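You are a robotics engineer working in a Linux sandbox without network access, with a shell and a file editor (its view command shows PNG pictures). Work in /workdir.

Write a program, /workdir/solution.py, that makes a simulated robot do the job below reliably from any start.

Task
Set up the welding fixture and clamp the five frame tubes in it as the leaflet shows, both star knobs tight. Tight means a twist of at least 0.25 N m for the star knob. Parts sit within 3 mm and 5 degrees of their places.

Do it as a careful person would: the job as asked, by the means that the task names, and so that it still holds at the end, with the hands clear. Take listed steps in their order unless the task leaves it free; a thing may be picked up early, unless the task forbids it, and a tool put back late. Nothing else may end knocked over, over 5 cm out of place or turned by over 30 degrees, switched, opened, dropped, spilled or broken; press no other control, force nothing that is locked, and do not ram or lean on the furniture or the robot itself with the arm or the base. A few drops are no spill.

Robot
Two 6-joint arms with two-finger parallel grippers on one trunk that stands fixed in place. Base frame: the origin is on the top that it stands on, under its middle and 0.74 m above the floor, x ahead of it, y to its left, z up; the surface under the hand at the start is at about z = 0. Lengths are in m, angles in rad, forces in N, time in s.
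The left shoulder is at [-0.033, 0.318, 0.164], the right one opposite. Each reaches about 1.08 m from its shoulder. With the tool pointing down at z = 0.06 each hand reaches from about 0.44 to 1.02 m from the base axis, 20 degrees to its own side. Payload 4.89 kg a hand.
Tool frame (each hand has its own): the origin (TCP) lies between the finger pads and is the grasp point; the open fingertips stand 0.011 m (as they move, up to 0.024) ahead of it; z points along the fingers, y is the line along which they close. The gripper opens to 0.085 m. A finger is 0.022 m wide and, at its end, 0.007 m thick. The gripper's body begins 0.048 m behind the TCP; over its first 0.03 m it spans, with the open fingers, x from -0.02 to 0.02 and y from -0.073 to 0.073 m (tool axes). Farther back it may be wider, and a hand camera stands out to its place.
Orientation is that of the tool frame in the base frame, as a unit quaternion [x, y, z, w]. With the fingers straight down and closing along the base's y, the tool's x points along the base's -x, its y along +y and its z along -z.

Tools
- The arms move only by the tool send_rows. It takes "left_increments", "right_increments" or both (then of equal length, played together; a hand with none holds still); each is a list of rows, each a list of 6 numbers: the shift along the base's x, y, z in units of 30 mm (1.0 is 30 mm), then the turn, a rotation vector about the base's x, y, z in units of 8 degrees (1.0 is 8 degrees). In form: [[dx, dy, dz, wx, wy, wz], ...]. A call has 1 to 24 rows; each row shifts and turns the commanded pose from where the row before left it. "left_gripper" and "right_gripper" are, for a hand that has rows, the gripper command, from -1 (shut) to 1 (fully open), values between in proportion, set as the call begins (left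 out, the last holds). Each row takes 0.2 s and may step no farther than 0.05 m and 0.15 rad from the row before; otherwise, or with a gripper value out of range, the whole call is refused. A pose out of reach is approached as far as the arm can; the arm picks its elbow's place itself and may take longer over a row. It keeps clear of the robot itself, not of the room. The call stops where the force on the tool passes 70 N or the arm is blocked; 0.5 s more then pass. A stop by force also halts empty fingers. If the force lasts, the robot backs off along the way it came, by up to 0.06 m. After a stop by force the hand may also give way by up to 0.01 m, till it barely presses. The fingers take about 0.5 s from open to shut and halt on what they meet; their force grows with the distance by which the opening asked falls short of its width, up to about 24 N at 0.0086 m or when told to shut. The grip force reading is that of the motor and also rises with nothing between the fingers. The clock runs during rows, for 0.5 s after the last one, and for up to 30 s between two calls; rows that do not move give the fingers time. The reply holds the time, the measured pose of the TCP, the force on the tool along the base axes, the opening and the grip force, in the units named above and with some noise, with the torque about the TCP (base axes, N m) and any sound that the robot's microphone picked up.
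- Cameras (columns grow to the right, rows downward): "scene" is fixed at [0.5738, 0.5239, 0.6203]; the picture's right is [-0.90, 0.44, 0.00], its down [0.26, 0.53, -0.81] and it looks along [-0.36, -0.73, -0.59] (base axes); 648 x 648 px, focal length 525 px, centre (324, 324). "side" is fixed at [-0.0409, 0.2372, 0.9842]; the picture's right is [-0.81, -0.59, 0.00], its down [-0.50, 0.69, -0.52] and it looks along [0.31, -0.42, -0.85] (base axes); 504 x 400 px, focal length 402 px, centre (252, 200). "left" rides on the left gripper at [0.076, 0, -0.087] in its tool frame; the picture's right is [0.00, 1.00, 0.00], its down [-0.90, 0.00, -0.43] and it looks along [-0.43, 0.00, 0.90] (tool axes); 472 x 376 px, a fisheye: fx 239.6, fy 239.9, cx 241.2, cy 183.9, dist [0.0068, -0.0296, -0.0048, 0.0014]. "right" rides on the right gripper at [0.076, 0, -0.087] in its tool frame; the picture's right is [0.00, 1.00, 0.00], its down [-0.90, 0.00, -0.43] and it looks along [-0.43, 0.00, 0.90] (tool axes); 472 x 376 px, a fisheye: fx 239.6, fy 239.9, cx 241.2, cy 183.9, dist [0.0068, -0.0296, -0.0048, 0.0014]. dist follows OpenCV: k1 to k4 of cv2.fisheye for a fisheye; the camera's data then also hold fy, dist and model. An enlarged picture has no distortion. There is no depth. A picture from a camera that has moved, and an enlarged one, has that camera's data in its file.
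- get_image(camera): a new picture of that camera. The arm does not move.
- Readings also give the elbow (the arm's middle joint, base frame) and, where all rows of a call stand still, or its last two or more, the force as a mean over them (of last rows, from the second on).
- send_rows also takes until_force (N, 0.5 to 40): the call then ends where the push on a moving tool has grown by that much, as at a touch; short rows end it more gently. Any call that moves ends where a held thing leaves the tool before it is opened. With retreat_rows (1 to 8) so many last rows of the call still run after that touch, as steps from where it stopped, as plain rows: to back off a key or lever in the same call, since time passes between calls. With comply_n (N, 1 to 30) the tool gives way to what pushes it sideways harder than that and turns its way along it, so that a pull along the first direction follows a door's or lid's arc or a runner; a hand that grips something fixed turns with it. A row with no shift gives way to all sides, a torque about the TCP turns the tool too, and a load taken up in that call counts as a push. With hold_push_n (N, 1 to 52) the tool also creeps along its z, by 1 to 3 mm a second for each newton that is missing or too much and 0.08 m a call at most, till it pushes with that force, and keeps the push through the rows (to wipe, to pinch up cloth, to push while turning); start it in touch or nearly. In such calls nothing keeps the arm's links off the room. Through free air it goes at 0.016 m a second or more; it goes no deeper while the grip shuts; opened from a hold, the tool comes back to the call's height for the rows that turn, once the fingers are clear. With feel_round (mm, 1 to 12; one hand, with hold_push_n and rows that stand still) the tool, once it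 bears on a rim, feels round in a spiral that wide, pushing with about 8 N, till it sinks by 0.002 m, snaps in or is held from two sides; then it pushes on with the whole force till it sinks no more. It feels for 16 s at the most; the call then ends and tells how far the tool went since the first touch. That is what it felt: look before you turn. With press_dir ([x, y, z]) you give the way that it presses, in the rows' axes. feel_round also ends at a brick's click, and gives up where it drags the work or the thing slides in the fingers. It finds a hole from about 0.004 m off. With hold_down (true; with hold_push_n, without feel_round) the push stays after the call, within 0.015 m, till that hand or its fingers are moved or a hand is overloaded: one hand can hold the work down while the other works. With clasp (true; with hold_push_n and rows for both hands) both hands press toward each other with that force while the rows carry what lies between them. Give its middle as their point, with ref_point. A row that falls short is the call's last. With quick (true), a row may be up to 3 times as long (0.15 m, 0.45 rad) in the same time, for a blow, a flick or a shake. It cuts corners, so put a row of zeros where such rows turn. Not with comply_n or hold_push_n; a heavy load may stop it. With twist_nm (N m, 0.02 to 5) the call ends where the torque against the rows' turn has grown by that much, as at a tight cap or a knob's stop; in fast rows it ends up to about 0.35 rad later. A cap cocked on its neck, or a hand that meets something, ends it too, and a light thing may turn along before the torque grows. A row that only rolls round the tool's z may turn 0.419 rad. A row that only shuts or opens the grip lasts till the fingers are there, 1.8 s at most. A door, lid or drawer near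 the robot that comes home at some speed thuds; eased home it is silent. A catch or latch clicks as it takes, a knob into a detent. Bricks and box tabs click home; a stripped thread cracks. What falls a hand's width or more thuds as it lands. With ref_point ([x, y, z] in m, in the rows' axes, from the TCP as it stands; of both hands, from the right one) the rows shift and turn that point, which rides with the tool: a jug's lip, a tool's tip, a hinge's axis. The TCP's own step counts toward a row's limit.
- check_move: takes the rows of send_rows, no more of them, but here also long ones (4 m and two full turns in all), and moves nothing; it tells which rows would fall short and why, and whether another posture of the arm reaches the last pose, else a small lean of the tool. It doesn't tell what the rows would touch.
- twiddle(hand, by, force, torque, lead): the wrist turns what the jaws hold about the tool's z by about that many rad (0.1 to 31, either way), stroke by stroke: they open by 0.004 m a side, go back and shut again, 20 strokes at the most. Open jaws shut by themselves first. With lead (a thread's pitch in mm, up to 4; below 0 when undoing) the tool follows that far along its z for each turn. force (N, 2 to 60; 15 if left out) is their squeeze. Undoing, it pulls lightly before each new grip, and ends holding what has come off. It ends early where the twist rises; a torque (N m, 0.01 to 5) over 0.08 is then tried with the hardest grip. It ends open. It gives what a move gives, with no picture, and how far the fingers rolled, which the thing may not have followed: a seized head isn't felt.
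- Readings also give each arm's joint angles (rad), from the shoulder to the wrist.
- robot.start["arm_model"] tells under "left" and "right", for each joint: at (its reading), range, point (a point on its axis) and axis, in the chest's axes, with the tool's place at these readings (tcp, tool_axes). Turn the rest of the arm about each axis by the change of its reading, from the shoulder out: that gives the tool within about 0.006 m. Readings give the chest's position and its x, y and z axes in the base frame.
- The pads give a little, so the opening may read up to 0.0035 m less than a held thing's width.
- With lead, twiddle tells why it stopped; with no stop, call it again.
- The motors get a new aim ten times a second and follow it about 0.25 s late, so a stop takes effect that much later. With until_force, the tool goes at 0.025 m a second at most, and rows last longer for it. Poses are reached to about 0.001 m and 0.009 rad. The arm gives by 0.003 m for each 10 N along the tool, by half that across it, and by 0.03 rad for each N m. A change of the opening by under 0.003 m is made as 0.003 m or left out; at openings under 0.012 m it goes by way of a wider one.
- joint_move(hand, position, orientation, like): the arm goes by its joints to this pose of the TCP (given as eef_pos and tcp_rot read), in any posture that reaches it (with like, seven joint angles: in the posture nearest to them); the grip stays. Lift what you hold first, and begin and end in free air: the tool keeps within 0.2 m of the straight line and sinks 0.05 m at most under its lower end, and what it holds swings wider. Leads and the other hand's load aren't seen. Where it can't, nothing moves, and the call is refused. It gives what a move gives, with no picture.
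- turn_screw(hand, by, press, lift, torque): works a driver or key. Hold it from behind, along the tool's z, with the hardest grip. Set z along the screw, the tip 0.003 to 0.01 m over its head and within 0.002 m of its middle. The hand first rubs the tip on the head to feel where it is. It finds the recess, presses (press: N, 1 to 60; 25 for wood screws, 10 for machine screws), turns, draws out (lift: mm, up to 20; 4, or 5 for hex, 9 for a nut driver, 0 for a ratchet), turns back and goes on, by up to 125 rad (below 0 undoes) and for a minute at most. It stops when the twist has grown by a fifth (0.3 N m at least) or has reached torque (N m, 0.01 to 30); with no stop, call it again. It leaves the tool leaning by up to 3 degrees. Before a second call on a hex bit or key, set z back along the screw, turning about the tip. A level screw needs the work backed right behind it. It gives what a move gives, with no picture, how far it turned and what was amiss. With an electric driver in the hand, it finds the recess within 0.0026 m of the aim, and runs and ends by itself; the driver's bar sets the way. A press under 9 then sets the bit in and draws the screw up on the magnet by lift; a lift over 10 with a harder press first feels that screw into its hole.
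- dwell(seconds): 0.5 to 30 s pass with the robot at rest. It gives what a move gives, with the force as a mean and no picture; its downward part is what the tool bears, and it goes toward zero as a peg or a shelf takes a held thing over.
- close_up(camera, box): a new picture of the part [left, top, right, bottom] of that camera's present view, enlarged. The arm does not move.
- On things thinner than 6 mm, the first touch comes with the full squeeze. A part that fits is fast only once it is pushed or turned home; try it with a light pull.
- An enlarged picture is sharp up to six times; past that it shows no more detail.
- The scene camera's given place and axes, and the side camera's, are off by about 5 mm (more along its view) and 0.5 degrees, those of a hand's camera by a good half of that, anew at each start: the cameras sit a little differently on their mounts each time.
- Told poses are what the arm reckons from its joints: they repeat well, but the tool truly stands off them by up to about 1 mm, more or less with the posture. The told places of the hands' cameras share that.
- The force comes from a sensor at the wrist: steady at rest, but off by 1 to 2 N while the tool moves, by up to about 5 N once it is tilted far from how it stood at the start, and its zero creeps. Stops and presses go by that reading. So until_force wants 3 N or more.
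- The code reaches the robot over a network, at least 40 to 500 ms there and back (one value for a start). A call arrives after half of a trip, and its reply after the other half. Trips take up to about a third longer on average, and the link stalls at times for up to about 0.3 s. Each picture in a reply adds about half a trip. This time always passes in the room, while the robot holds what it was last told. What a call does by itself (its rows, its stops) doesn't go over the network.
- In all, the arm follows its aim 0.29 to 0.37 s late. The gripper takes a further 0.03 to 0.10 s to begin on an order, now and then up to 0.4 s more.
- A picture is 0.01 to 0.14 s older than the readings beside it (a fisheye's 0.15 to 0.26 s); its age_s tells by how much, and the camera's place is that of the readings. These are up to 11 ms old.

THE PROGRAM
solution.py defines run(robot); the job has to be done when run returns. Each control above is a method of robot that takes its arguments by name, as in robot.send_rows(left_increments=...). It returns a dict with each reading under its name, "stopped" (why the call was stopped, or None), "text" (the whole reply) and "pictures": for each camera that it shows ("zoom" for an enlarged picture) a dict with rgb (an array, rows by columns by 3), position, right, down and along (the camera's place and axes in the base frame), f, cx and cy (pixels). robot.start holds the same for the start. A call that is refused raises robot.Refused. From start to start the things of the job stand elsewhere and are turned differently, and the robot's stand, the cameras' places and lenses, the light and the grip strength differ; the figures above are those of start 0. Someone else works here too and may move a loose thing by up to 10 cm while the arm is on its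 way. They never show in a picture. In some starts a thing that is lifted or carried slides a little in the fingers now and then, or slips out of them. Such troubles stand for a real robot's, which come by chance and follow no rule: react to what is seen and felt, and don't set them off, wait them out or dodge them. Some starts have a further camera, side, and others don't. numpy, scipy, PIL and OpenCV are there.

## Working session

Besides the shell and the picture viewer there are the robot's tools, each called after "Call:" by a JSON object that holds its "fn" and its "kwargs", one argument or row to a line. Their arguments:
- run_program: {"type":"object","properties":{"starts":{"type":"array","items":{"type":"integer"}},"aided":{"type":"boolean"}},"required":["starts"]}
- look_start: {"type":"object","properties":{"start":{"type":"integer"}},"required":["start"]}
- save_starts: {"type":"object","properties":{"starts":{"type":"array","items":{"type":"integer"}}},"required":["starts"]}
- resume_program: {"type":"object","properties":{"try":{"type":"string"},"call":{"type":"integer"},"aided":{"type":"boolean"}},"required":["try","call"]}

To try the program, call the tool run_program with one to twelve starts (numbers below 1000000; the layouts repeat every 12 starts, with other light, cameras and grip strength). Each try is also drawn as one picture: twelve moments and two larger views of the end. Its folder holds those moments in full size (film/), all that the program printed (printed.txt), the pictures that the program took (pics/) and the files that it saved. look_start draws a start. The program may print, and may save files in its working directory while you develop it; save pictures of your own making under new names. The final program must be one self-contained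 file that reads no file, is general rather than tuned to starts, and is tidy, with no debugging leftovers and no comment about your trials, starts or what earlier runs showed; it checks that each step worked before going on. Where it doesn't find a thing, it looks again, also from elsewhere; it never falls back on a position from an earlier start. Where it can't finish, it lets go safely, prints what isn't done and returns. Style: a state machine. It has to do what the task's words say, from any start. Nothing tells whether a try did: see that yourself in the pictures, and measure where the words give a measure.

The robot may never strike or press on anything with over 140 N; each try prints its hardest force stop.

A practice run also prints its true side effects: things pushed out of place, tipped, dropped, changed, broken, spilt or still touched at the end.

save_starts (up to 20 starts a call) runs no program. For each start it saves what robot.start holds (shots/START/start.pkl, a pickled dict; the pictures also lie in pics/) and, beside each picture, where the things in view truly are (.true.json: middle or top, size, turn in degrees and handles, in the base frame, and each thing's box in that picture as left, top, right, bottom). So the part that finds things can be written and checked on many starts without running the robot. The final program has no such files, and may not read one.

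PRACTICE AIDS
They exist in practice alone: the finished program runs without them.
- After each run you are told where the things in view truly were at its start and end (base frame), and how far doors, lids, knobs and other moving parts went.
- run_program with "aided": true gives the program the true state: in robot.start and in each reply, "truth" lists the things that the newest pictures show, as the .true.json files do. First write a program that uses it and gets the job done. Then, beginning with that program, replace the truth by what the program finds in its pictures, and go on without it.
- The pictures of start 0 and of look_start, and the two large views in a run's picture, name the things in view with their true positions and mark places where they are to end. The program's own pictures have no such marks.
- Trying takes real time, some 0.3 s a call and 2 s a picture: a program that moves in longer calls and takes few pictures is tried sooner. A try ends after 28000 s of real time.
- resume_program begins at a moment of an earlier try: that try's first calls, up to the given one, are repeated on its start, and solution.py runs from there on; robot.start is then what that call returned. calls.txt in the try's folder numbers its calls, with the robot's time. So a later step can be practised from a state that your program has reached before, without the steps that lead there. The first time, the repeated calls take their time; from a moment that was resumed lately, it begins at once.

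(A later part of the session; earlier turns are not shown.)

```bash
cd /workdir && cat src/90_job.py
```

```text
# ------------------------------------------------------------------ the job

MOST_STEPS = 900
MOST_TROUBLES = 40
MOST_SURVEYS = 6
KNOB_LIFTS = np.linspace(0, KNOB.entry, 3)
CALIBRATION_VIEWS = ((-0.03, -0.13, DOWN, 0.0), (0.05, -0.13, leaning(1.57, 0.3), 1.57), (0, 0, leaning(0, 0.5), 0.0),
                     (0.05, 0.13, DOWN, -1.57), (-0.03, 0.13, leaning(-1.57, 0.3), -2.8))


def patch(x, y, z, radius):
    """Points spread over a level square."""
    span = np.linspace(-radius, radius, 5)
    return np.array([(x + a, y + b, z) for a in span for b in span])


def outer_points(kind, pose):
    """The points of a part that a look from above should see."""
    points = apply(pose, kind.skin)
    return points[points[:, 2] > np.median(points[:, 2]) - 0.001]


def ways_on(kind):
    """How a part may sit at its place: a bar can swivel on its stud, and a knob ride high on it."""
    if kind is KNOB:
        return [turn(Z * yaw, Z * lift) for yaw in np.radians((0, 20, 40)) for lift in KNOB_LIFTS]
    return [turn(Z * yaw) for yaw in np.radians(np.arange(-40, 41, 8))] if kind is BAR else [UPRIGHT]


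def misplacement(kind, pose, place):
    """How far and by what angle a part is off a place."""
    shift = length(apply(pose, kind.middle) - apply(place, kind.middle))
    if kind in (PIN, WASHER, KNOB):
        lean = angle(pose[:3, 2], place[:3, 2])
        return shift, min(lean, np.pi - lean) if kind is WASHER else lean
    return shift, min(length(difference(pose, place @ like)[1]) for like in kind.alike)


def fits(kind, pose, place):
    shift, turned = misplacement(kind, pose, place)
    return shift < 0.0025 and turned < 0.07


class Job:
    """A state machine: each state is a method that acts, checks, and returns the next state."""

    def __init__(self, robot):
        self.robot, self.work = robot, Workplace(robot)
        self.planner = Planner(self.work)
        self.places = leaflet_places()
        self.plan = None                # the transfer under way
        self.place = None               # the place that has just been filled
        self.views = []                 # the latest close views
        self.fresh = []                 # the parts that were found in them
        self.seen = None                # the part's pose as the hand last saw it
        self.down = None                # which way was down in the tool's frame as the part was lifted
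        self.empty_torque = None        # at the wrist, before the part was taken
        self.gauged = False
        self.lost = None                # (kind, spot) of a part that is not where it was
        self.attempts = 0               # failed ones in this transfer
        self.setbacks = 0               # troubles since the last success or survey
        self.steps = self.troubles = self.surveys = 0

    def run(self):
        state = self.find_fixture
        while state:
            state = self.step(state)

    def step(self, state):
        endings = (self.let_go, self.finish, self.report)
        self.steps += 1
        if state not in endings and (self.steps > MOST_STEPS or self.troubles > MOST_TROUBLES):
            return self.let_go
        try:
            return state()
        except (Trouble, self.robot.Refused) as trouble:
            print(f"{state.__name__}: {trouble}")
            self.troubles += 1
            self.setbacks += 1
            return endings[endings.index(state) + 1] if state in endings else self.recover

    # ---- getting to know the bench

    def find_fixture(self):
        work = self.work
        for height, hand in itertools.product((0.42, 0.52), work.hands):
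            for y in np.array([-0.45, -0.2, 0.05, -0.7]) * hand.arm.mirror[1]:
                work.call_on(hand)
                work.travel(hand, tool_down((0.38, y, height)))
                plate, share = find_plate(work.snap(hand, patch(0.42, y, 0, 0.3)))
                if share > 0.8:
                    work.plate = plate
                    work.choose_parking()
                    return self.calibrate
        print("The fixture plate was not found.")
        return self.finish

    def calibrate(self):
        """Each hand measures the plate and its own camera's mount."""
        work = self.work
        for hand in [hand for hand in work.hands if hand.plate is None]:
            views = [work.look(apply(work.plate, HOLES[length(HOLES - (x, y, 0)) < 0.11] + 0.002 * Z), 0.22, hand,
                               margin=0.02, sight=sight, yaw=yaw) for x, y, sight, yaw in CALIBRATION_VIEWS]
            views = [view for view in views if view]
            if len(views) > 1:
                plate, misfit = calibrate(hand.camera, views, work.plate, Solids(work.furniture()))
                if misfit > 0.0005:
                    raise Trouble("the plate's holes do not fit the pictures")
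                hand.plate = plate
                work.plate = turn(Z * difference(np.eye(4), plate)[1][2], (*plate[:2, 3], PLATE_TOP))
        ready = [hand for hand in work.hands if hand.plate is not None]
        if not ready:
            raise Trouble("no hand can get a good look at the plate")
        for hand in work.hands:
            if hand.plate is None:
                hand.plate, hand.camera.grey = work.plate, ready[0].camera.grey
        return self.survey

    def survey(self):
        """Look the whole bench over, each time from another side, for the parts that are not known."""
        work, views = self.work, []
        sight = leaning(2.1 * self.surveys, 0.35) if self.surveys else DOWN
        self.surveys, self.setbacks, self.lost, self.views, self.fresh = self.surveys + 1, 0, None, [], []
        standing = Solids(surroundings(work.plate) + mast())
        for row, y in enumerate(np.linspace(0.5, -0.5, 6)):
            for x in (-0.28, -0.05, 0.2)[::1 if row % 2 else -1]:
                points = apply(work.plate, patch(x, y, -0.02, 0.11))
                points = points[standing.distance(points) > 0]
                if len(points) > 3:
                    points[:, 2] = ground(work.plate, points) + 0.02
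                    views.append(work.look(points, 0.36, margin=0.08, sight=sight))
        views = [view for view in views if view]
        corners = apply(work.plate, [(x, y, 0) for x in BENCH[0] for y in BENCH[1]])
        self.take_stock(views, Chart(corners.min(0)[:2], corners.max(0)[:2], work.plate), FOUND)
        return self.choose

    def search(self):
        """Look from all sides at the spot where a part went missing."""
        work, (kind, spot) = self.work, self.lost
        points = patch(spot[0], spot[1], 0, 0.07)
        points[:, 2] = ground(work.plate, points) + 0.03
        sights = [DOWN] + [leaning(azimuth, 0.5) for azimuth in np.arange(3) * 2.1 + 0.9 * self.troubles]
        views = [work.look(points, 0.28 + kind.size / 2, margin=0.08 + kind.size / 2, sight=sight) for sight in sights]
        self.views, self.lost, reach = [view for view in views if view], None, 0.2 + kind.size
        self.fresh = self.take_stock(self.views, Chart(spot[:2] - reach, spot[:2] + reach, work.plate), 0.7)
        found = sum(part.kind is kind for part in work.parts) == kind.count
        return self.choose if found or self.surveys >= MOST_SURVEYS else self.survey

    def take_stock(self, views, chart, sure):
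        """Forget loose parts that are gone from their spots. Returns the missing ones that are found."""
        work, found = self.work, []
        for part in [part for part in work.parts if part.place is None and chart.covers(part.middle)]:
            near, solids = showing(views, part.kind, part.pose), Solids(work.things(but=part))
            in_sight = any(view.sees(outer_points(part.kind, part.pose), solids).all() for view in near)
            if in_sight and refined(part.kind, part.pose, near, solids).score < 0.5 * part.score:
                work.parts.remove(part)
        for kind in KINDS:
            missing = kind.count - sum(part.kind is kind for part in work.parts)
            if missing:
                guesses = [work.plate @ place.pose @ way for place in self.wanted(kind) for way in ways_on(kind)]
                parts = find_parts(kind, missing, views, chart, work.plate, work.things(), guesses, sure)
                work.parts += parts
                found += [part for part in parts if not self.adopt(part)]
        return found

    def adopt(self, part):
        """Leave a part where it is found if that is its place."""
        for place in self.wanted(part.kind):
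            pose = self.work.plate @ place.pose
            if any(fits(part.kind, part.pose, shifted(pose, Z * lift)) for lift in KNOB_LIFTS * (part.kind is KNOB)):
                part.place, place.part, place.done = place, part, part.kind is not KNOB
                return True
        return False

    def forget(self, part):
        """Have a part searched for."""
        self.work.parts.remove(part)
        if part.place:
            part.place.part = None
        self.lost = part.kind, part.middle

    # ---- one transfer

    def open_places(self):
        """The places that the leaflet's present step still has to fill."""
        waiting = [place for place in self.places if not place.done]
        return [place for place in waiting if place.step == waiting[0].step]

    def wanted(self, kind):
        return [place for place in self.open_places() if place.kind is kind and place.part is None]

    def choose(self):
        """Decide what comes next. Whatever lies astray on the plate is cleared first."""
        work, places = self.work, self.open_places()
        self.plan, self.attempts = None, 0
        if not places:
            return self.finish
        if self.setbacks > 5 and self.surveys < MOST_SURVEYS:
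            return self.survey
        self.place = next((place for place in places if place.part), None)
        if self.place:
            return self.tighten if self.place.kind is KNOB else self.verify
        loose = [part for part in work.parts if part.place is None]
        astray = [part for part in loose if over(PLATE, work.plate, part.middle)]
        due = [part for part in loose if part.kind is places[0].kind]
        parts = astray[:1] or [part for part in due if part in self.fresh] or due
        if not parts:
            print(f"No {places[0].kind.name} is known.")
            return self.survey if self.surveys < MOST_SURVEYS else self.finish
        self.plan = self.planner.best(parts, self.wanted(parts[0].kind), work.hands)
        if self.plan is None:
            self.forget(parts[0])
            raise Trouble(f"no hand can get hold of the {parts[0].kind.name}")
        return self.approach if self.plan.part in self.fresh else self.inspect

    def inspect(self):
        """Look at the part closely, for it may have been moved, and plan anew with what is seen."""
        work, hand, part = self.work, self.plan.hand, self.plan.part
        kind, pick = part.kind, self.plan.pick.pose
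        view = work.look(outer_points(kind, part.pose), 0.2 + kind.size, hand, margin=0.08,
                         sight=leaning(np.arctan2(pick[1, 1], pick[0, 1]), 0.3),
                         yaw=np.arctan2(-pick[1, 0], -pick[0, 0]))
        if view is None:
            raise Trouble(f"the {hand.name} hand cannot get a look at the {kind.name}")
        seen = refined(kind, part.pose, [view], Solids(work.things(but=part)))
        if seen.score < max(FOUND, 0.75 * part.score) or misplacement(kind, seen.pose, part.pose)[0] > 0.01:
            self.plan = None
            self.forget(part)
            raise Trouble(f"the {kind.name} does not show as it did")
        part.pose, self.views, self.fresh = seen.pose, [view], [part]
        self.plan = self.planner.plan(hand, part, [self.plan.goal], self.plan.cost + 3)
        return self.approach if self.plan else self.choose

    def approach(self):
        """Hover over the part and measure it once more from there."""
        work, plan = self.work, self.plan
        hand, part, kind = plan.hand, plan.part, plan.part.kind
        work.call_on(hand)
        hand.grip(plan.pick.opening)
        work.travel(hand, plan.pick.hover)
        points = outer_points(kind, part.pose)
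        points = points[length(points - plan.pick.pose[:3, 3]) < 0.09]
        view = work.snap(hand, widened(points, 0.02))
        solids = Solids(work.things(but=part))
        play = NEARLY_LYING if kind is BLOCK else LYING
        self.seen = fit(kind, part.pose, self.views + [view], solids, play, reaches=(0.004, 0.002, 0.001))
        self.views, self.fresh = [], []
        if score(kind, self.seen, [view], solids) < 0.45 * part.score:
            raise Trouble(f"the {kind.name} does not show where it should be")
        return self.grasp

    def grasp(self):
        work, plan = self.work, self.plan
        hand, part = plan.hand, plan.part
        target = self.seen @ plan.grip
        above_it = shifted(target, 0.028 * unit(Z - target[2, 1] * target[:3, 1]))
        hand.line(shifted(above_it, Z * (plan.pick.lift - 0.028)))
        self.empty_torque = hand.wrist_torque
        if hand.line(above_it, until_force=6) or hand.line(target, step=0.003, until_force=5):
            short = hand.pose[2, 3] - target[2, 3]
            if short > 0.003:
                raise Trouble(f"the fingers met something {1000 * short:.0f} mm above the {part.kind.name}")
            hand.line(shifted(hand.aim, Z * 0.0012))
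        hand.grip(0)
        if abs(hand.width - plan.width) > 0.005:
            raise Trouble(f"the fingers shut to {1000 * hand.width:.0f} mm on the {part.kind.name}")
        work.parts.remove(part)
        shift, vector = difference(np.eye(4), inverse(target) @ hand.pose)      # the pads centre the part
        part.pose = inverse(plan.grip @ turn(vector * Y, shift * (X + Z)))
        hand.held, hand.held_width = part, hand.width
        self.down, self.gauged = -hand.pose[2, :3], False
        return self.lift

    def lift(self):
        """Lift the part into free air. One that does not come as it should is left where it was."""
        hand, kind, pick = self.plan.hand, self.plan.part.kind, self.plan.pick
        lying = hand.aim @ hand.held.pose
        lifted, *onward = (shifted(lying, offset) for offset in pick.way_out)
        stuck = hand.lower(lifted, 25, step=0.01)
        if stuck or kind is LONG_TUBE and imbalance(hand, self.empty_torque) > 0.02:
            hand.lower(lying, 12, step=0.003)
            self.open_hand(hand, pick.opening, hand.load)
            raise Trouble(f"the {kind.name} {'is stuck' if stuck else 'hangs out of balance'}")
        if any(hand.lower(pose, 6) for pose in onward):
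            raise Trouble(f"the {kind.name} met something as it was drawn out")
        return self.carry

    def carry(self):
        self.work.travel(self.plan.hand, self.plan.drop.hover)
        self.plan.hand.check_hold()
        return self.seat if self.gauged else self.gauge

    def gauge(self):
        """See whether the part has slid in the fingers, and allow for it."""
        work, plan = self.work, self.plan
        hand, part, kind = plan.hand, plan.part, plan.part.kind
        points = apply(hand.load, kind.skin)
        view = work.snap(hand, widened(points[length(points - hand.pose[:3, 3]) < 0.1], 0.012))
        hand.check_hold()
        pose = slide(kind, hand.load, view, (self.down, -hand.pose[2, :3]))
        self.gauged = True
        if pose is None:
            return self.seat
        pitch = length(difference(hand.load, pose)[1])
        part.pose = inverse(hand.pose) @ pose
        print(f"The {kind.name} has slid in the fingers.")
        if plan.place is None or pitch < 0.1:
            self.plan = self.planner.plan(hand, part, [plan.goal], plan.cost + 3) or plan
        return self.put_aside if self.plan is plan else self.carry

    def put_aside(self):
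        """Put the held part on the bench to take it afresh: back where it lay, if that was on the bench."""
        hand, part, plate = self.plan.hand, self.plan.part, self.work.plate
        plan = None
        if self.plan.place and apply(self.seen, part.kind.corners)[:, 2].min() < 0.002:
            plan = self.planner.plan(hand, part, [Goal(inverse(plate) @ self.seen[None])], 2 * DEAREST)
        plan = plan or self.planner.relay(part, self.wanted(part.kind), [hand])
        if plan is None:
            print(f"There is no spot to put the {part.kind.name} down.")
            return self.let_go
        self.plan, self.attempts = plan, 0
        return self.carry

    def seat(self):
        plan = self.plan
        hand, kind = plan.hand, plan.part.kind
        target = hand.plate @ plan.target
        if plan.place is None:
            set_down(hand, target)
        elif kind in TUBES:
            outward = hand.plate[:3, :3] @ np.sign(plan.target[:3, 3] * (1, 1, 0))
            leans = np.sign(hand.pose[:3, 2] @ target[:3, 2] + 1e-9)
            lay_tube(hand, target, outward, leans * (-1) ** self.attempts)
        elif kind is KNOB:
            start_thread(hand, target, feel=self.attempts > 0)
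        else:
            push_home(hand, target)
        return self.release

    def release(self):
        plan = self.plan
        self.open_hand(plan.hand, plan.drop.opening, self.work.plate @ plan.target)
        if plan.place:
            plan.part.place, plan.place.part = plan.place, plan.part
        if plan.hand.line(shifted(plan.hand.aim, Z * plan.drop.lift), until_force=15):
            raise Trouble("the hand caught on something as it rose")
        return self.choose

    def open_hand(self, hand, opening, pose):
        """Let go of the held part, which stays at that pose."""
        hand.grip(opening)
        hand.take_bearings()
        part, hand.held = hand.held, None
        part.pose = pose
        self.work.parts.append(part)

    def verify(self):
        """See that the part is in its place."""
        work, place = self.work, self.place
        part, kind = place.part, place.kind
        view = work.look(outer_points(kind, part.pose), 0.17 + kind.size, margin=0.03)
        if view is None:
            raise Trouble(f"no hand can get a look at the {kind.name}")
        plate = next(hand.plate for hand in work.hands if hand.camera is view.camera)
        target = plate @ inverse(work.plate) @ part.pose
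        seen = refined(kind, target, [view], Solids(work.things(but=part)))
        if seen.score < FOUND or not fits(kind, seen.pose, target):
            self.forget(part)
            raise Trouble(f"the {kind.name} does not show in its place")
        place.done, self.setbacks = True, 0
        return self.choose

    def tighten(self):
        """Turn a knob that has been started on its stud until it is tight."""
        work, place = self.work, self.place
        hand, spot = self.planner.wrench(place)
        work.call_on(hand)
        hand.grip(spot.opening)
        work.travel(hand, spot.hover)
        try:
            if hand.line(spot.pose, step=0.005, until_force=6):
                raise Trouble("the fingers met something above the knob")
            screw_down(hand)
            check_knob(hand, hand.plate @ place.pose)
        except Trouble:
            self.forget(place.part)
            raise
        place.done, self.setbacks = True, 0
        work.rise(hand)
        return self.choose

    # ---- when something goes wrong, and at the end

    def get_clear(self, hand):
        """Find out whether a hand still holds its part, and lift it."""
        hand.follow([hand.aim] * 2)
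        hand.aim = hand.pose
        if hand.held and not hand.holds():
            self.lost = hand.held.kind, self.work.whereabouts(hand.held)
            hand.held = self.plan = None
        if not hand.held and hand.opening == 0:
            hand.grip(hand.width + 0.012)
        self.work.rise(hand)

    def recover(self):
        """Get clear and take the job up again."""
        work = self.work
        for hand in work.hands:
            self.get_clear(hand)
        if work.plate is None:
            return self.find_fixture
        if any(hand.plate is None for hand in work.hands):
            return self.calibrate
        plan = self.plan
        if plan and plan.hand.held:
            self.attempts, self.gauged = self.attempts + 1, False
            if plan.place and self.attempts < 2 + (plan.part.kind in TUBES):
                return self.carry
            work.spurned.append((plan.hand, plan.drop.pose))
            return self.put_aside
        if plan and plan.part.place is None:
            work.spurned.append((plan.hand, plan.pick.pose))
            self.forget(plan.part)
        self.plan = None
        return self.search if self.lost else self.choose

    def let_go(self):
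        """The job cannot be finished: set down gently what is held."""
        for hand in self.work.hands:
            self.get_clear(hand)
            if hand.held:
                plan = self.planner.relay(hand.held, [], [hand])
                if plan:
                    with suppress(Trouble):
                        self.work.travel(hand, plan.drop.hover)
                hand.line(shifted(hand.aim, -Z * hand.aim[2, 3]), step=0.004, until_force=4)
                self.open_hand(hand, hand.width + 0.012, hand.load)
        return self.finish

    def finish(self):
        for hand in self.work.hands:
            self.work.rise(hand)
            self.work.park(hand)
        return self.report

    def report(self):
        undone = [place.label for place in self.places if not place.done]
        print("Not done: " + "; ".join(undone) if undone else "The fixture is set up and both knobs are tight.")


def run(robot):
    Job(robot).run()
```

```bash
cd /workdir && cat src/80_seating.py
```

```text
# ------------------------------------------------------------------ seating a part by touch

SEATED = 0.0035                 # a part that stops this close above its place is in
TUBE_SEATED = 0.016             # a tube may have slid down in the fingers by this much
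TIGHTEN_TO = 0.45               # N m, safely over the 0.25 that counts as tight
LONG_TUBE_WEIGHT = -3.5 * Z


def imbalance(hand, torque_when_empty):
    """How far along itself a lifted long tube is off its supposed place, by the torque of its weight."""
    expected = np.cross(hand.load[:3, 3] - apply(hand.pose, SENSOR), LONG_TUBE_WEIGHT)
    per_metre = np.cross(hand.load[:3, 2], LONG_TUBE_WEIGHT)
    return abs((hand.wrist_torque - torque_when_empty - expected) @ per_metre) / (per_metre @ per_metre)


def height_over(hand, target):
    """How far the middle of the held part is above that of its target."""
    middle = hand.held.kind.middle
    return apply(hand.load, middle)[2] - apply(target, middle)[2]


def come_down(hand, pose):
    """Line the held part up over a pose and lower it there, where nothing should be in its way."""
    over_it = shifted(pose, Z * max(height_over(hand, pose), 0))
    if hand.lower(over_it, 10) or hand.lower(pose, 8):
        raise Trouble(f"the {hand.held.kind.name} met something {1000 * height_over(hand, pose):.0f} mm too early")


def check_depth(hand, target):
    if height_over(hand, target) > (TUBE_SEATED if hand.held.kind in TUBES else SEATED):
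        raise Trouble(f"the {hand.held.kind.name} stopped {1000 * height_over(hand, target):.0f} mm above its place")


def set_down(hand, target):
    """Stand the held part on the bench."""
    come_down(hand, shifted(target, Z * 0.02))
    hand.lower(shifted(target, -Z * 0.008), 3.5, step=0.0015)


def push_home(hand, target):
    """Bring pegs into their holes, or a bore down its stud."""
    come_down(hand, shifted(target, Z * (hand.held.kind.entry + 0.013)))
    hand.lower(shifted(target, -Z * 0.003), 8, step=0.002)
    if height_over(hand, target) > SEATED:
        hand.follow([hand.aim] * 4, hold_push_n=14, feel_round=4, press_dir=[0, 0, -1])
        hand.check_hold()
    check_depth(hand, target)


def lay_tube(hand, target, outward, way):
    """Lay a tube between its stops, which leave it hardly any play.

    One end goes down first and feels for its stop, then the other end follows,
    and last the tube is pushed outward against the corner blocks.
    """
    half = hand.held.kind.body[0].half[2]
    along = way * target[:3, 2]
    inside = shifted(target, -0.003 * outward)
    raised = shifted(inside, Z * 0.013)
    pivot = raised[:3, 3] + along * half - Z * 0.003
    tilted = turn_about(pivot, np.cross(Z, along) * 0.01 / half) @ raised
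    come_down(hand, shifted(tilted, -along * (0.003 + 0.03 * half)))
    for force in (4, 8):
        if not hand.lower(shifted(tilted, along * 0.02), force, step=0.001):
            raise Trouble("the tube's end did not find its stop")
        found = along * ((hand.load[:3, 3] - tilted[:3, 3]) @ along)
        if found @ along > -0.0015:
            break
    hand.lower(shifted(raised, found), 10, step=0.002)
    if hand.lower(shifted(inside, found + Z * 0.002), 10, step=0.002):
        check_depth(hand, target)
        found = found + Z * height_over(hand, target)
        hand.lower(shifted(inside, found + Z * 0.002), 20)
    if outward.any():
        if not hand.lower(shifted(target, found + Z * 0.002 + 0.005 * outward), 6, step=0.001):
            raise Trouble("the tube's side did not find the corner blocks")
    hand.lower(shifted(hand.aim @ hand.held.pose, -Z * 0.005), 8, step=0.001)
    check_depth(hand, target)


def start_thread(hand, target, feel):
    """Set a knob on its stud and turn it on until a light pull shows that it has caught."""
    on_top = shifted(target, Z * KNOB.entry)
    come_down(hand, shifted(on_top, Z * 0.008))
    if not hand.lower(shifted(on_top, -Z * 0.006), 4, step=0.001):
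        raise Trouble("the knob did not find its stud")
    if feel:
        hand.follow([hand.aim] * 4, hold_push_n=6, feel_round=4, press_dir=[0, 0, -1])
        found = hand.load
        hand.line(shifted(hand.aim, Z * 0.008))
        hand.take_bearings()
        hand.lower(shifted(found, Z * 0.006), 8)
        hand.lower(shifted(found, -Z * 0.004), 4, step=0.001)
    poses = np.array([turn_about(target[:3, 3], -Z * 0.14 * k) @ hand.aim for k in range(1, 41)])
    q, allowed = hand.arm.solve(poses)
    allowed &= np.r_[True, np.abs(np.diff(q[:, 5])) < 1]
    poses = poses[:np.argmin(np.r_[allowed, False])]
    for half in (poses[:20], poses[20:]):
        if len(half):
            hand.follow(shifted(half, Z * (hand.aim[2, 3] - half[0, 2, 3])), hold_push_n=7, press_dir=[0, 0, -1])
    hand.check_hold()
    hand.line(shifted(hand.aim, Z * 0.0015))
    if not hand.lower(shifted(hand.aim @ hand.held.pose, Z * 0.005), 5, step=0.001):
        raise Trouble("the knob's thread did not catch")


def screw_down(hand):
    """Twiddle the knob between the open fingers down its stud, until a fresh grip cannot turn it on."""
    working = hand.aim
    for _ in range(6):
        reply = hand.note(hand.robot.twiddle(hand=hand.name, by=20, force=20, torque=TIGHTEN_TO,
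                                             lead=1000 * THREAD_PITCH))
        hand.aim = hand.pose
        if "torque" in str(reply["stopped"]) and abs(reply["fingers rolled"]) < 0.5:
            return
        hand.grip(0.07)
        hand.line(working)
    raise Trouble("the knob does not get tight")


def check_knob(hand, target):
    """Feel, from the fingers' place round a knob, that it has gone all the way down."""
    top = target[2, 3] + KNOB.corners[:, 2].max()
    hand.line(shifted(hand.aim, Z * 0.04), until_force=15)
    hand.grip(0.02)
    reach = fingertip(hand.width)
    touched = hand.line(shifted(hand.aim, Z * (top - 0.006 + reach - hand.aim[2, 3])), step=0.002, until_force=4)
    if not touched or hand.pose[2, 3] - reach > top + 0.003:
        raise Trouble("the knob does not sit on its washer")
```

```bash
cd /workdir && cat src/70_plans.py
```

```text
# ------------------------------------------------------------------ planning a transfer

MOST_TILT = np.radians(62)
SPARES = ((0.008, 0.9), (0.014, 0.3), (0.022, 0.0))         # fingers wider than the part, and the cost
LIFTS = np.array([0, 0.01, 0.022, 0.036, 0.05, 0.065, 0.08, 0.1, 0.12])
NO_LOAD = np.zeros((0, 4))
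DRAG_OPENING = 0.006            # shut tips could jam in a bore


@dataclass
class Berth:
    """A tool pose to which the hand can come straight down."""

    pose: np.ndarray
    opening: float
    lift: float
    cost: float
    way_out: tuple = ()         # the offsets through which the load is lifted away

    @property
    def hover(self):
        return shifted(self.pose, Z * self.lift)


@dataclass
class Goal:
    """Poses, in the plate's frame, any of which will do for a part. Without a place it is set aside."""

    poses: np.ndarray
    cost: float = 0.0
    place: Place = None


@dataclass
class Plan:
    hand: Hand
    part: Part
    grip: np.ndarray            # the tool in the part's frame
    width: float
    pick: Berth
    target: np.ndarray          # the part in the plate's frame
    drop: Berth
    goal: Goal
    cost: float

    @property
    def place(self):
        return self.goal.place


@dataclass
class Tug:
    """The fingertips come down on a part that cannot be gripped, and draw it along a way."""

    hand: Hand
    part: Part
    berth: Berth
    way: np.ndarray


@cache
def all_grips(kind):
    """Every way to hold a kind of part: tool poses in its frame, widths and costs."""
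    own, grips = Solids(kind.body + kind.pegs), []
    for point, axis, width, cost in kind.grips:
        balls = hand_balls(width + 0.008)
        downward = X if axis[2] == 1 else unit(axis[2] * axis - Z)
        for k, side, (rank, (ahead, aside)) in itertools.product(range(24), (1, -1), enumerate(kind.depths)):
            y, z = side * axis, apply(turn(axis * k * np.pi / 12), downward)
            pose = frame(point, np.c_[np.cross(y, z), y, z]) @ frame((aside, 0, ahead - fingertip(width)))
            if np.min(own.distance(apply(pose, balls[:, :3])) - balls[:, 3]) > 0.002:
                grips.append((pose, width, cost + 0.6 * rank))
    return tuple(map(np.array, zip(*grips)))


def berth(arm, solids, pose, width, load, spares=SPARES):
    """The best opening and height from which to come down to a tool pose, or None."""
    q, allowed = arm.solve([shifted(pose, Z * lift) for lift in LIFTS])
    q, options = q[:np.argmin(np.r_[allowed, False])], []
    for spare, cost in spares if len(q) > 3 else ():
        balls = hand_balls(width, width + spare)
        carried = np.vstack([balls, load])
        free = Space(arm, solids, carried).slack(q[3:]) > -0.004
        top = 3 + np.argmax(free)
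        tool, links = arm.clearance(q[:top], carried, solids)
        tool = tool[:, :len(balls)]
        if not free.any() or tool.min() < 0.0008 or links.min() < 0.008:
            break
        heights = apply(pose, balls[:, :3])[:, 2] - balls[:, 3]
        cramp = np.max(0.6 * np.minimum(heights - heights.min(), 0.012) - tool, initial=0)
        cost += 200 * cramp + 40 * max(0.025 - links.min(), 0)
        options.append(Berth(pose, width + spare, LIFTS[top], cost, (Z * LIFTS[top],)))
    return min(options, key=lambda option: option.cost, default=None)


def low_berth(arm, solids, pose, width, load):
    """A berth for a part under the arm's own shoulder, which has to be drawn out before it can rise; or None."""
    outward = (pose[:3, 3] - arm.shoulder) * (1, 1, 0)
    found = length(outward) < 0.4 and berth(arm, solids, pose, width, NO_LOAD)
    if not found:
        return None
    space = Space(arm, solids, np.vstack([hand_balls(width), load]))
    as_it_lies = arm.clearance(arm.solve(pose)[0], space.carried, solids)[1][0]
    heights = ((0.044, 0.008), (0.014, min(0.008, as_it_lies - 0.001)))         # with the load's gap to the arm
    for (height, gap), reach, veer in itertools.product(heights, (0.06, 0.11, 0.16), (0, 0.5, -0.5, 1, -1)):
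        step = apply(turn(Z * veer), reach * unit(outward))
        way = np.array([Z * height, Z * height + step, Z * 0.08 + step])
        offsets = np.linspace(way[:-1], way[1:], 8, axis=1).reshape(-1, 3)
        q, allowed = arm.solve([shifted(pose, offset) for offset in offsets])
        tool, laden = arm.clearance(q, space.carried, solids)
        links = arm.clearance(q, hand_balls(width), solids)[1]
        clear = tool.min() > 0.004 and links.min() > 0.008 and laden.min() > gap
        if allowed.all() and clear and space.slack(q[-1:])[0] > 0:
            return replace(found, way_out=tuple(way), cost=found.cost + 1 + 5 * reach)
    return None


def strain(arm, poses, most_tilt, tilt_cost):
    """Joint angles for tool poses and how awkward they are; infinite where the arm cannot."""
    tilt = np.arccos(np.clip(-poses[:, 2, 2], -1, 1))
    q, cost = np.zeros((len(poses), 6)), np.full(len(poses), np.inf)
    sound = np.flatnonzero((tilt < most_tilt) & (np.abs(poses[:, 2, 1]) < 0.45))
    if len(sound):
        q[sound], allowed = arm.solve(poses[sound])
        sound = sound[allowed]
        margin = np.minimum(q[sound] - arm.limits[:, 0], arm.limits[:, 1] - q[sound])
        cost[sound] = tilt_cost * tilt[sound] + 5 * np.maximum(0.3 - margin, 0).sum(1)
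    return q, cost


def roomy(arm, solids, q, openings):
    """In which postures the hand, opened so far, and the arm touch nothing."""
    free = np.zeros(len(q), bool)
    for opening in set(openings):
        tool, links = arm.clearance(q[openings == opening], hand_balls(opening), solids)
        free[openings == opening] = (tool.min(1) > 0.0008) & (links > 0.008)
    return free


def presses(part):
    """Spots on a part's top, and tool poses in which the fingertips hover just over them."""
    points, spots = apply(part.pose, part.kind.bulk), []
    for point in sorted(points[points[:, 2] > points[:, 2].max() - 0.002], key=lambda p: length(p - part.middle)):
        if all(length(point - spot) > max(0.009, part.kind.size / 4) for spot in spots):
            spots.append(np.r_[point[:2], points[:, 2].max()])
    turns = [tool_down((0, 0, 0), k * np.pi / 12) @ turn(Y * lean * np.pi / 12)
             @ frame((-0.011 * np.sign(-lean), 0, -fingertip(DRAG_OPENING))) for k in range(24) for lean in range(-4, 5)]
    return np.repeat(spots, len(turns), axis=0), np.array([shifted(t, s + 0.002 * Z) for s in spots for t in turns])


class Planner:
    """Chooses the hand, the grip and the target for a part."""

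    def __init__(self, work):
        self.work = work

    def to_places(self, places):
        return [Goal(place.pose @ np.array(place.kind.alike), place=place) for place in places]

    def aside(self, part, hand, taker):
        """Goals on free spots of the bench that suit a hand, and the one that takes the part from there."""
        kind, plate = part.kind, self.work.plate
        xs, ys = np.arange(-0.32, 0.28, 0.03), np.arange(-0.52, 0.53, 0.03)
        spots = np.array([(x, y, 0.012 - PLATE_TOP) for x in xs for y in ys])
        reaches = [length(apply(plate, spots)[:, :2] - h.arm.shoulder[:2]) for h in (hand, taker)]
        solids = Solids(self.work.things(but=part))
        room = solids.distance(apply(plate, spots))
        costs = 15 * np.maximum(np.abs(np.array(reaches) - 0.55) - 0.2, 0).sum(0) + 30 * (0.1 - room)
        costs += length(apply(plate, spots) - self.work.whereabouts(part)) + 0.5 * length(spots)
        rests = kind.rests + ([kind.grounded(inverse(plate) @ hand.load)] if part is hand.held else [])
        alike, goals, used = np.array(kind.alike[::1 + len(kind.alike) // 9]), [], []
        for k in sorted(np.flatnonzero(room > 0.035), key=costs.__getitem__):
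            if len(used) < 6 and all(length(spots[k] - spot) > 0.07 for spot in used):
                before = len(goals)
                for (rank, rest), yaw in itertools.product(enumerate(rests), np.arange(8) * np.pi / 4):
                    pose = kind.resting(rest, yaw, *spots[k, :2], -PLATE_TOP)
                    skin = apply(plate @ pose, kind.skin)
                    gap = solids.distance(skin).min()
                    if gap > 0.022 and over(BENCH, plate, skin).all():
                        goals.append(Goal(pose @ alike, costs[k] + 8 * rank + 20 * max(0.05 - gap, 0)))
                used += [spots[k]] * (len(goals) > before)
        return goals

    def plan(self, hand, part, goals, limit=np.inf):
        """The cheapest way for a hand to bring a part to one of the goals, or None."""
        kind, arm, solids = part.kind, hand.arm, self.work.obstacles(hand, but=part)
        if part is hand.held:
            grips, widths, costs = inverse(part.pose)[None], np.array([hand.width]), np.zeros(1)
            q = hand.joints[None]
        else:
            grips, widths, costs = all_grips(kind)
            q, extra = strain(arm, part.pose @ grips, MOST_TILT, 2)
            extra += self.work.spite(hand, part.pose @ grips) + 0.1 * np.abs(q - hand.joints) @ Arm.LEVERS
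            costs = costs + extra
            sound = np.flatnonzero(costs < limit)
            sound = sound[roomy(arm, solids, q[sound], widths[sound] + SPARES[0][0])]
            grips, widths, costs, q = (a[sound] for a in (grips, widths, costs, q))
        rows = []
        for goal in goals if len(grips) else ():
            screwed = goal.place is not None and kind is KNOB
            drops = (self.work.plate @ goal.poses[:, None] @ grips).reshape(-1, 4, 4)
            ends, extra = strain(arm, drops, 0.12 if screwed else MOST_TILT, 8 if kind in TUBES else 5)
            extra += screwed * 0.5 * (np.pi + ends[:, 5] * arm.mirror[1]) + self.work.spite(hand, drops)
            n, g = np.divmod(np.arange(len(drops)), len(grips))
            total = goal.cost + costs[g] + extra + 0.1 * np.abs(ends - q[g]) @ Arm.LEVERS
            rows += [(total[k], g[k], goal.poses[n[k]], drops[k], goal) for k in np.flatnonzero(total < limit)]
        berths, best = {}, None

        def berth_at(pose, g, finder=berth):
            key = finder, *np.round(pose[:3].ravel(), 3)
            if key not in berths:
                berths[key] = finder(arm, solids, pose, widths[g], kind.balls(inverse(grips[g])))
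            return berths[key]

        for cost, g, target, pose, goal in sorted(rows, key=lambda row: row[0]):
            if cost >= limit or len(berths) > 800:
                break
            if part is hand.held:
                pick = Berth(hand.pose, 0, 0, 0)
            else:
                pick = berth_at(part.pose @ grips[g], g) or berth_at(part.pose @ grips[g], g, low_berth)
            drop = pick and berth_at(pose, g)
            if drop and cost + pick.cost + drop.cost < limit:
                limit = cost + pick.cost + drop.cost
                best = Plan(hand, part, grips[g], widths[g], pick, target, drop, goal, limit)
        return best

    def direct(self, parts, places, hands):
        """The cheapest plan that brings one of the parts to one of the places, or None."""
        best, goals = None, self.to_places(places)
        for hand, part in itertools.product(hands, parts):
            best = self.plan(hand, part, goals, best.cost if best else DEAREST) or best
        return best

    def relay(self, part, places, hands):
        """A plan that sets a part aside; if possible so that it can go to one of the places from there."""
        spot = apply(self.work.plate, places[0].pose[:3, 3] if places else np.zeros(3))
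        taker = min(self.work.hands, key=lambda h: abs(length(spot[:2] - h.arm.shoulder[:2]) - 0.55))
        fallback = None
        for hand in sorted(hands, key=lambda h: h is not taker):
            goals = self.aside(part, hand, taker)
            for _ in range(10):
                plan = self.plan(hand, part, goals)
                if plan is None:
                    break
                set_aside = Part(part.kind, self.work.plate @ plan.target)
                with self.work.without(part):
                    if not places or self.direct([set_aside], places, self.work.hands):
                        return plan
                fallback = fallback or plan
                goals = [goal for goal in goals if goal is not plan.goal]
        return fallback

    def free_ways(self, part):
        """Offsets along which a part can slide over what it lies on."""
        plate, solids = self.work.plate, Solids(self.work.things(but=part))
        points = apply(part.pose, part.kind.bulk)
        points = points[points[:, 2] > points[:, 2].min() + 0.003]
        least = min(solids.distance(points).min(), 0.002) - 0.001
        for spoke in _spokes(8) + [-spoke for spoke in _spokes(8)]:
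            for reach in (0.015, 0.03, 0.05, 0.075, 0.11):
                way = reach * spoke
                level = np.ptp(ground(plate, [part.middle, part.middle + way])) == 0
                swept = points + np.linspace(0 * way, way, 12)[:, None]
                if not (level and over(BENCH, plate, swept[-1]).all() and solids.distance(swept).min() > least):
                    break
                yield way

    def ease(self, part, offset, limit):
        """What it would cost to grip a part once it has been shifted; infinite if more than the limit."""
        moved, cost = Part(part.kind, shifted(part.pose, offset)), np.inf
        with self.work.without(part):
            for hand in self.work.hands:
                plan = self.plan(hand, moved, [Goal(inverse(self.work.plate) @ moved.pose[None])], min(cost, limit))
                cost = plan.cost if plan else cost
        return cost

    def footholds(self, hand, part):
        """The handiest berths on top of a part, each with the spot that the fingertips press."""
        spots, poses = presses(part)
        solids, (q, costs) = self.work.obstacles(hand), strain(hand.arm, poses, MOST_TILT, 1)
        costs += 20 * length(spots - part.middle) + self.work.spite(hand, poses)
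        order = np.argsort(costs)[:np.isfinite(costs).sum()]
        for k in order[roomy(hand.arm, solids, q[order], np.full(len(order), DRAG_OPENING))]:
            found = berth(hand.arm, solids, poses[k], DRAG_OPENING, NO_LOAD, [(0, costs[k])])
            if found:
                yield hand, spots[k], found

    def tug(self, part):
        """The best way to draw a part to where it can be gripped, or None."""
        starts = [start for hand in self.work.hands for start in itertools.islice(self.footholds(hand, part), 40)]
        solids = {hand: self.work.obstacles(hand, but=part) for hand in self.work.hands}
        best, limit = None, 3 * DEAREST
        for way in sorted(self.free_ways(part), key=length):
            costs = np.array([found.cost + 100 * abs(np.cross(spot - part.middle, unit(way))[2]) + 20 * length(way)
                              for _, spot, found in starts])
            for k in np.argsort(costs)[:np.sum(costs < limit)]:
                hand, _, found = starts[k]
                line = [shifted(found.pose, share * way - 0.001 * Z) for share in np.linspace(0, 1, 8)]
                q, allowed = hand.arm.solve(line)
                clear = allowed.all() and roomy(hand.arm, solids[hand], q, np.full(len(q), DRAG_OPENING)).all()
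                if clear and berth(hand.arm, solids[hand], line[-1], DRAG_OPENING, NO_LOAD, [(0, 0)]):
                    cost = costs[k] + self.ease(part, 0.8 * way, limit - costs[k])
                    if cost < limit:
                        best, limit = Tug(hand, part, found, way), cost
                    break
        return best

    def wrench(self, place):
        """A hand, and the berth in which its fingers stand round a knob on its stud."""
        options = []
        for hand, yaw in itertools.product(self.work.hands, np.arange(8) * np.pi / 4):
            pose = hand.plate @ tool_down(place.pose[:3, 3] + Z * (0.011 + fingertip(0.044)), yaw)
            found = berth(hand.arm, self.work.obstacles(hand), pose, 0.06, NO_LOAD)
            if found:
                q, cost = strain(hand.arm, pose[None], MOST_TILT, 0)
                cost += abs(q[0, 5]) + 0.3 * np.abs(q[0] - hand.joints) @ Arm.LEVERS
                options.append((found.cost + cost[0], hand, found))
        if not options:
            raise Trouble("no hand can get at the knob")
        return min(options, key=lambda option: option[0])[1:]

    def best(self, parts, places, hands):
        """A plan for one of the parts: straight to one of the places, or else by way of the bench."""
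        relays = (self.relay(part, places, hands) for part in parts)
        return self.direct(parts, places, hands) or next(filter(None, relays), None)
```

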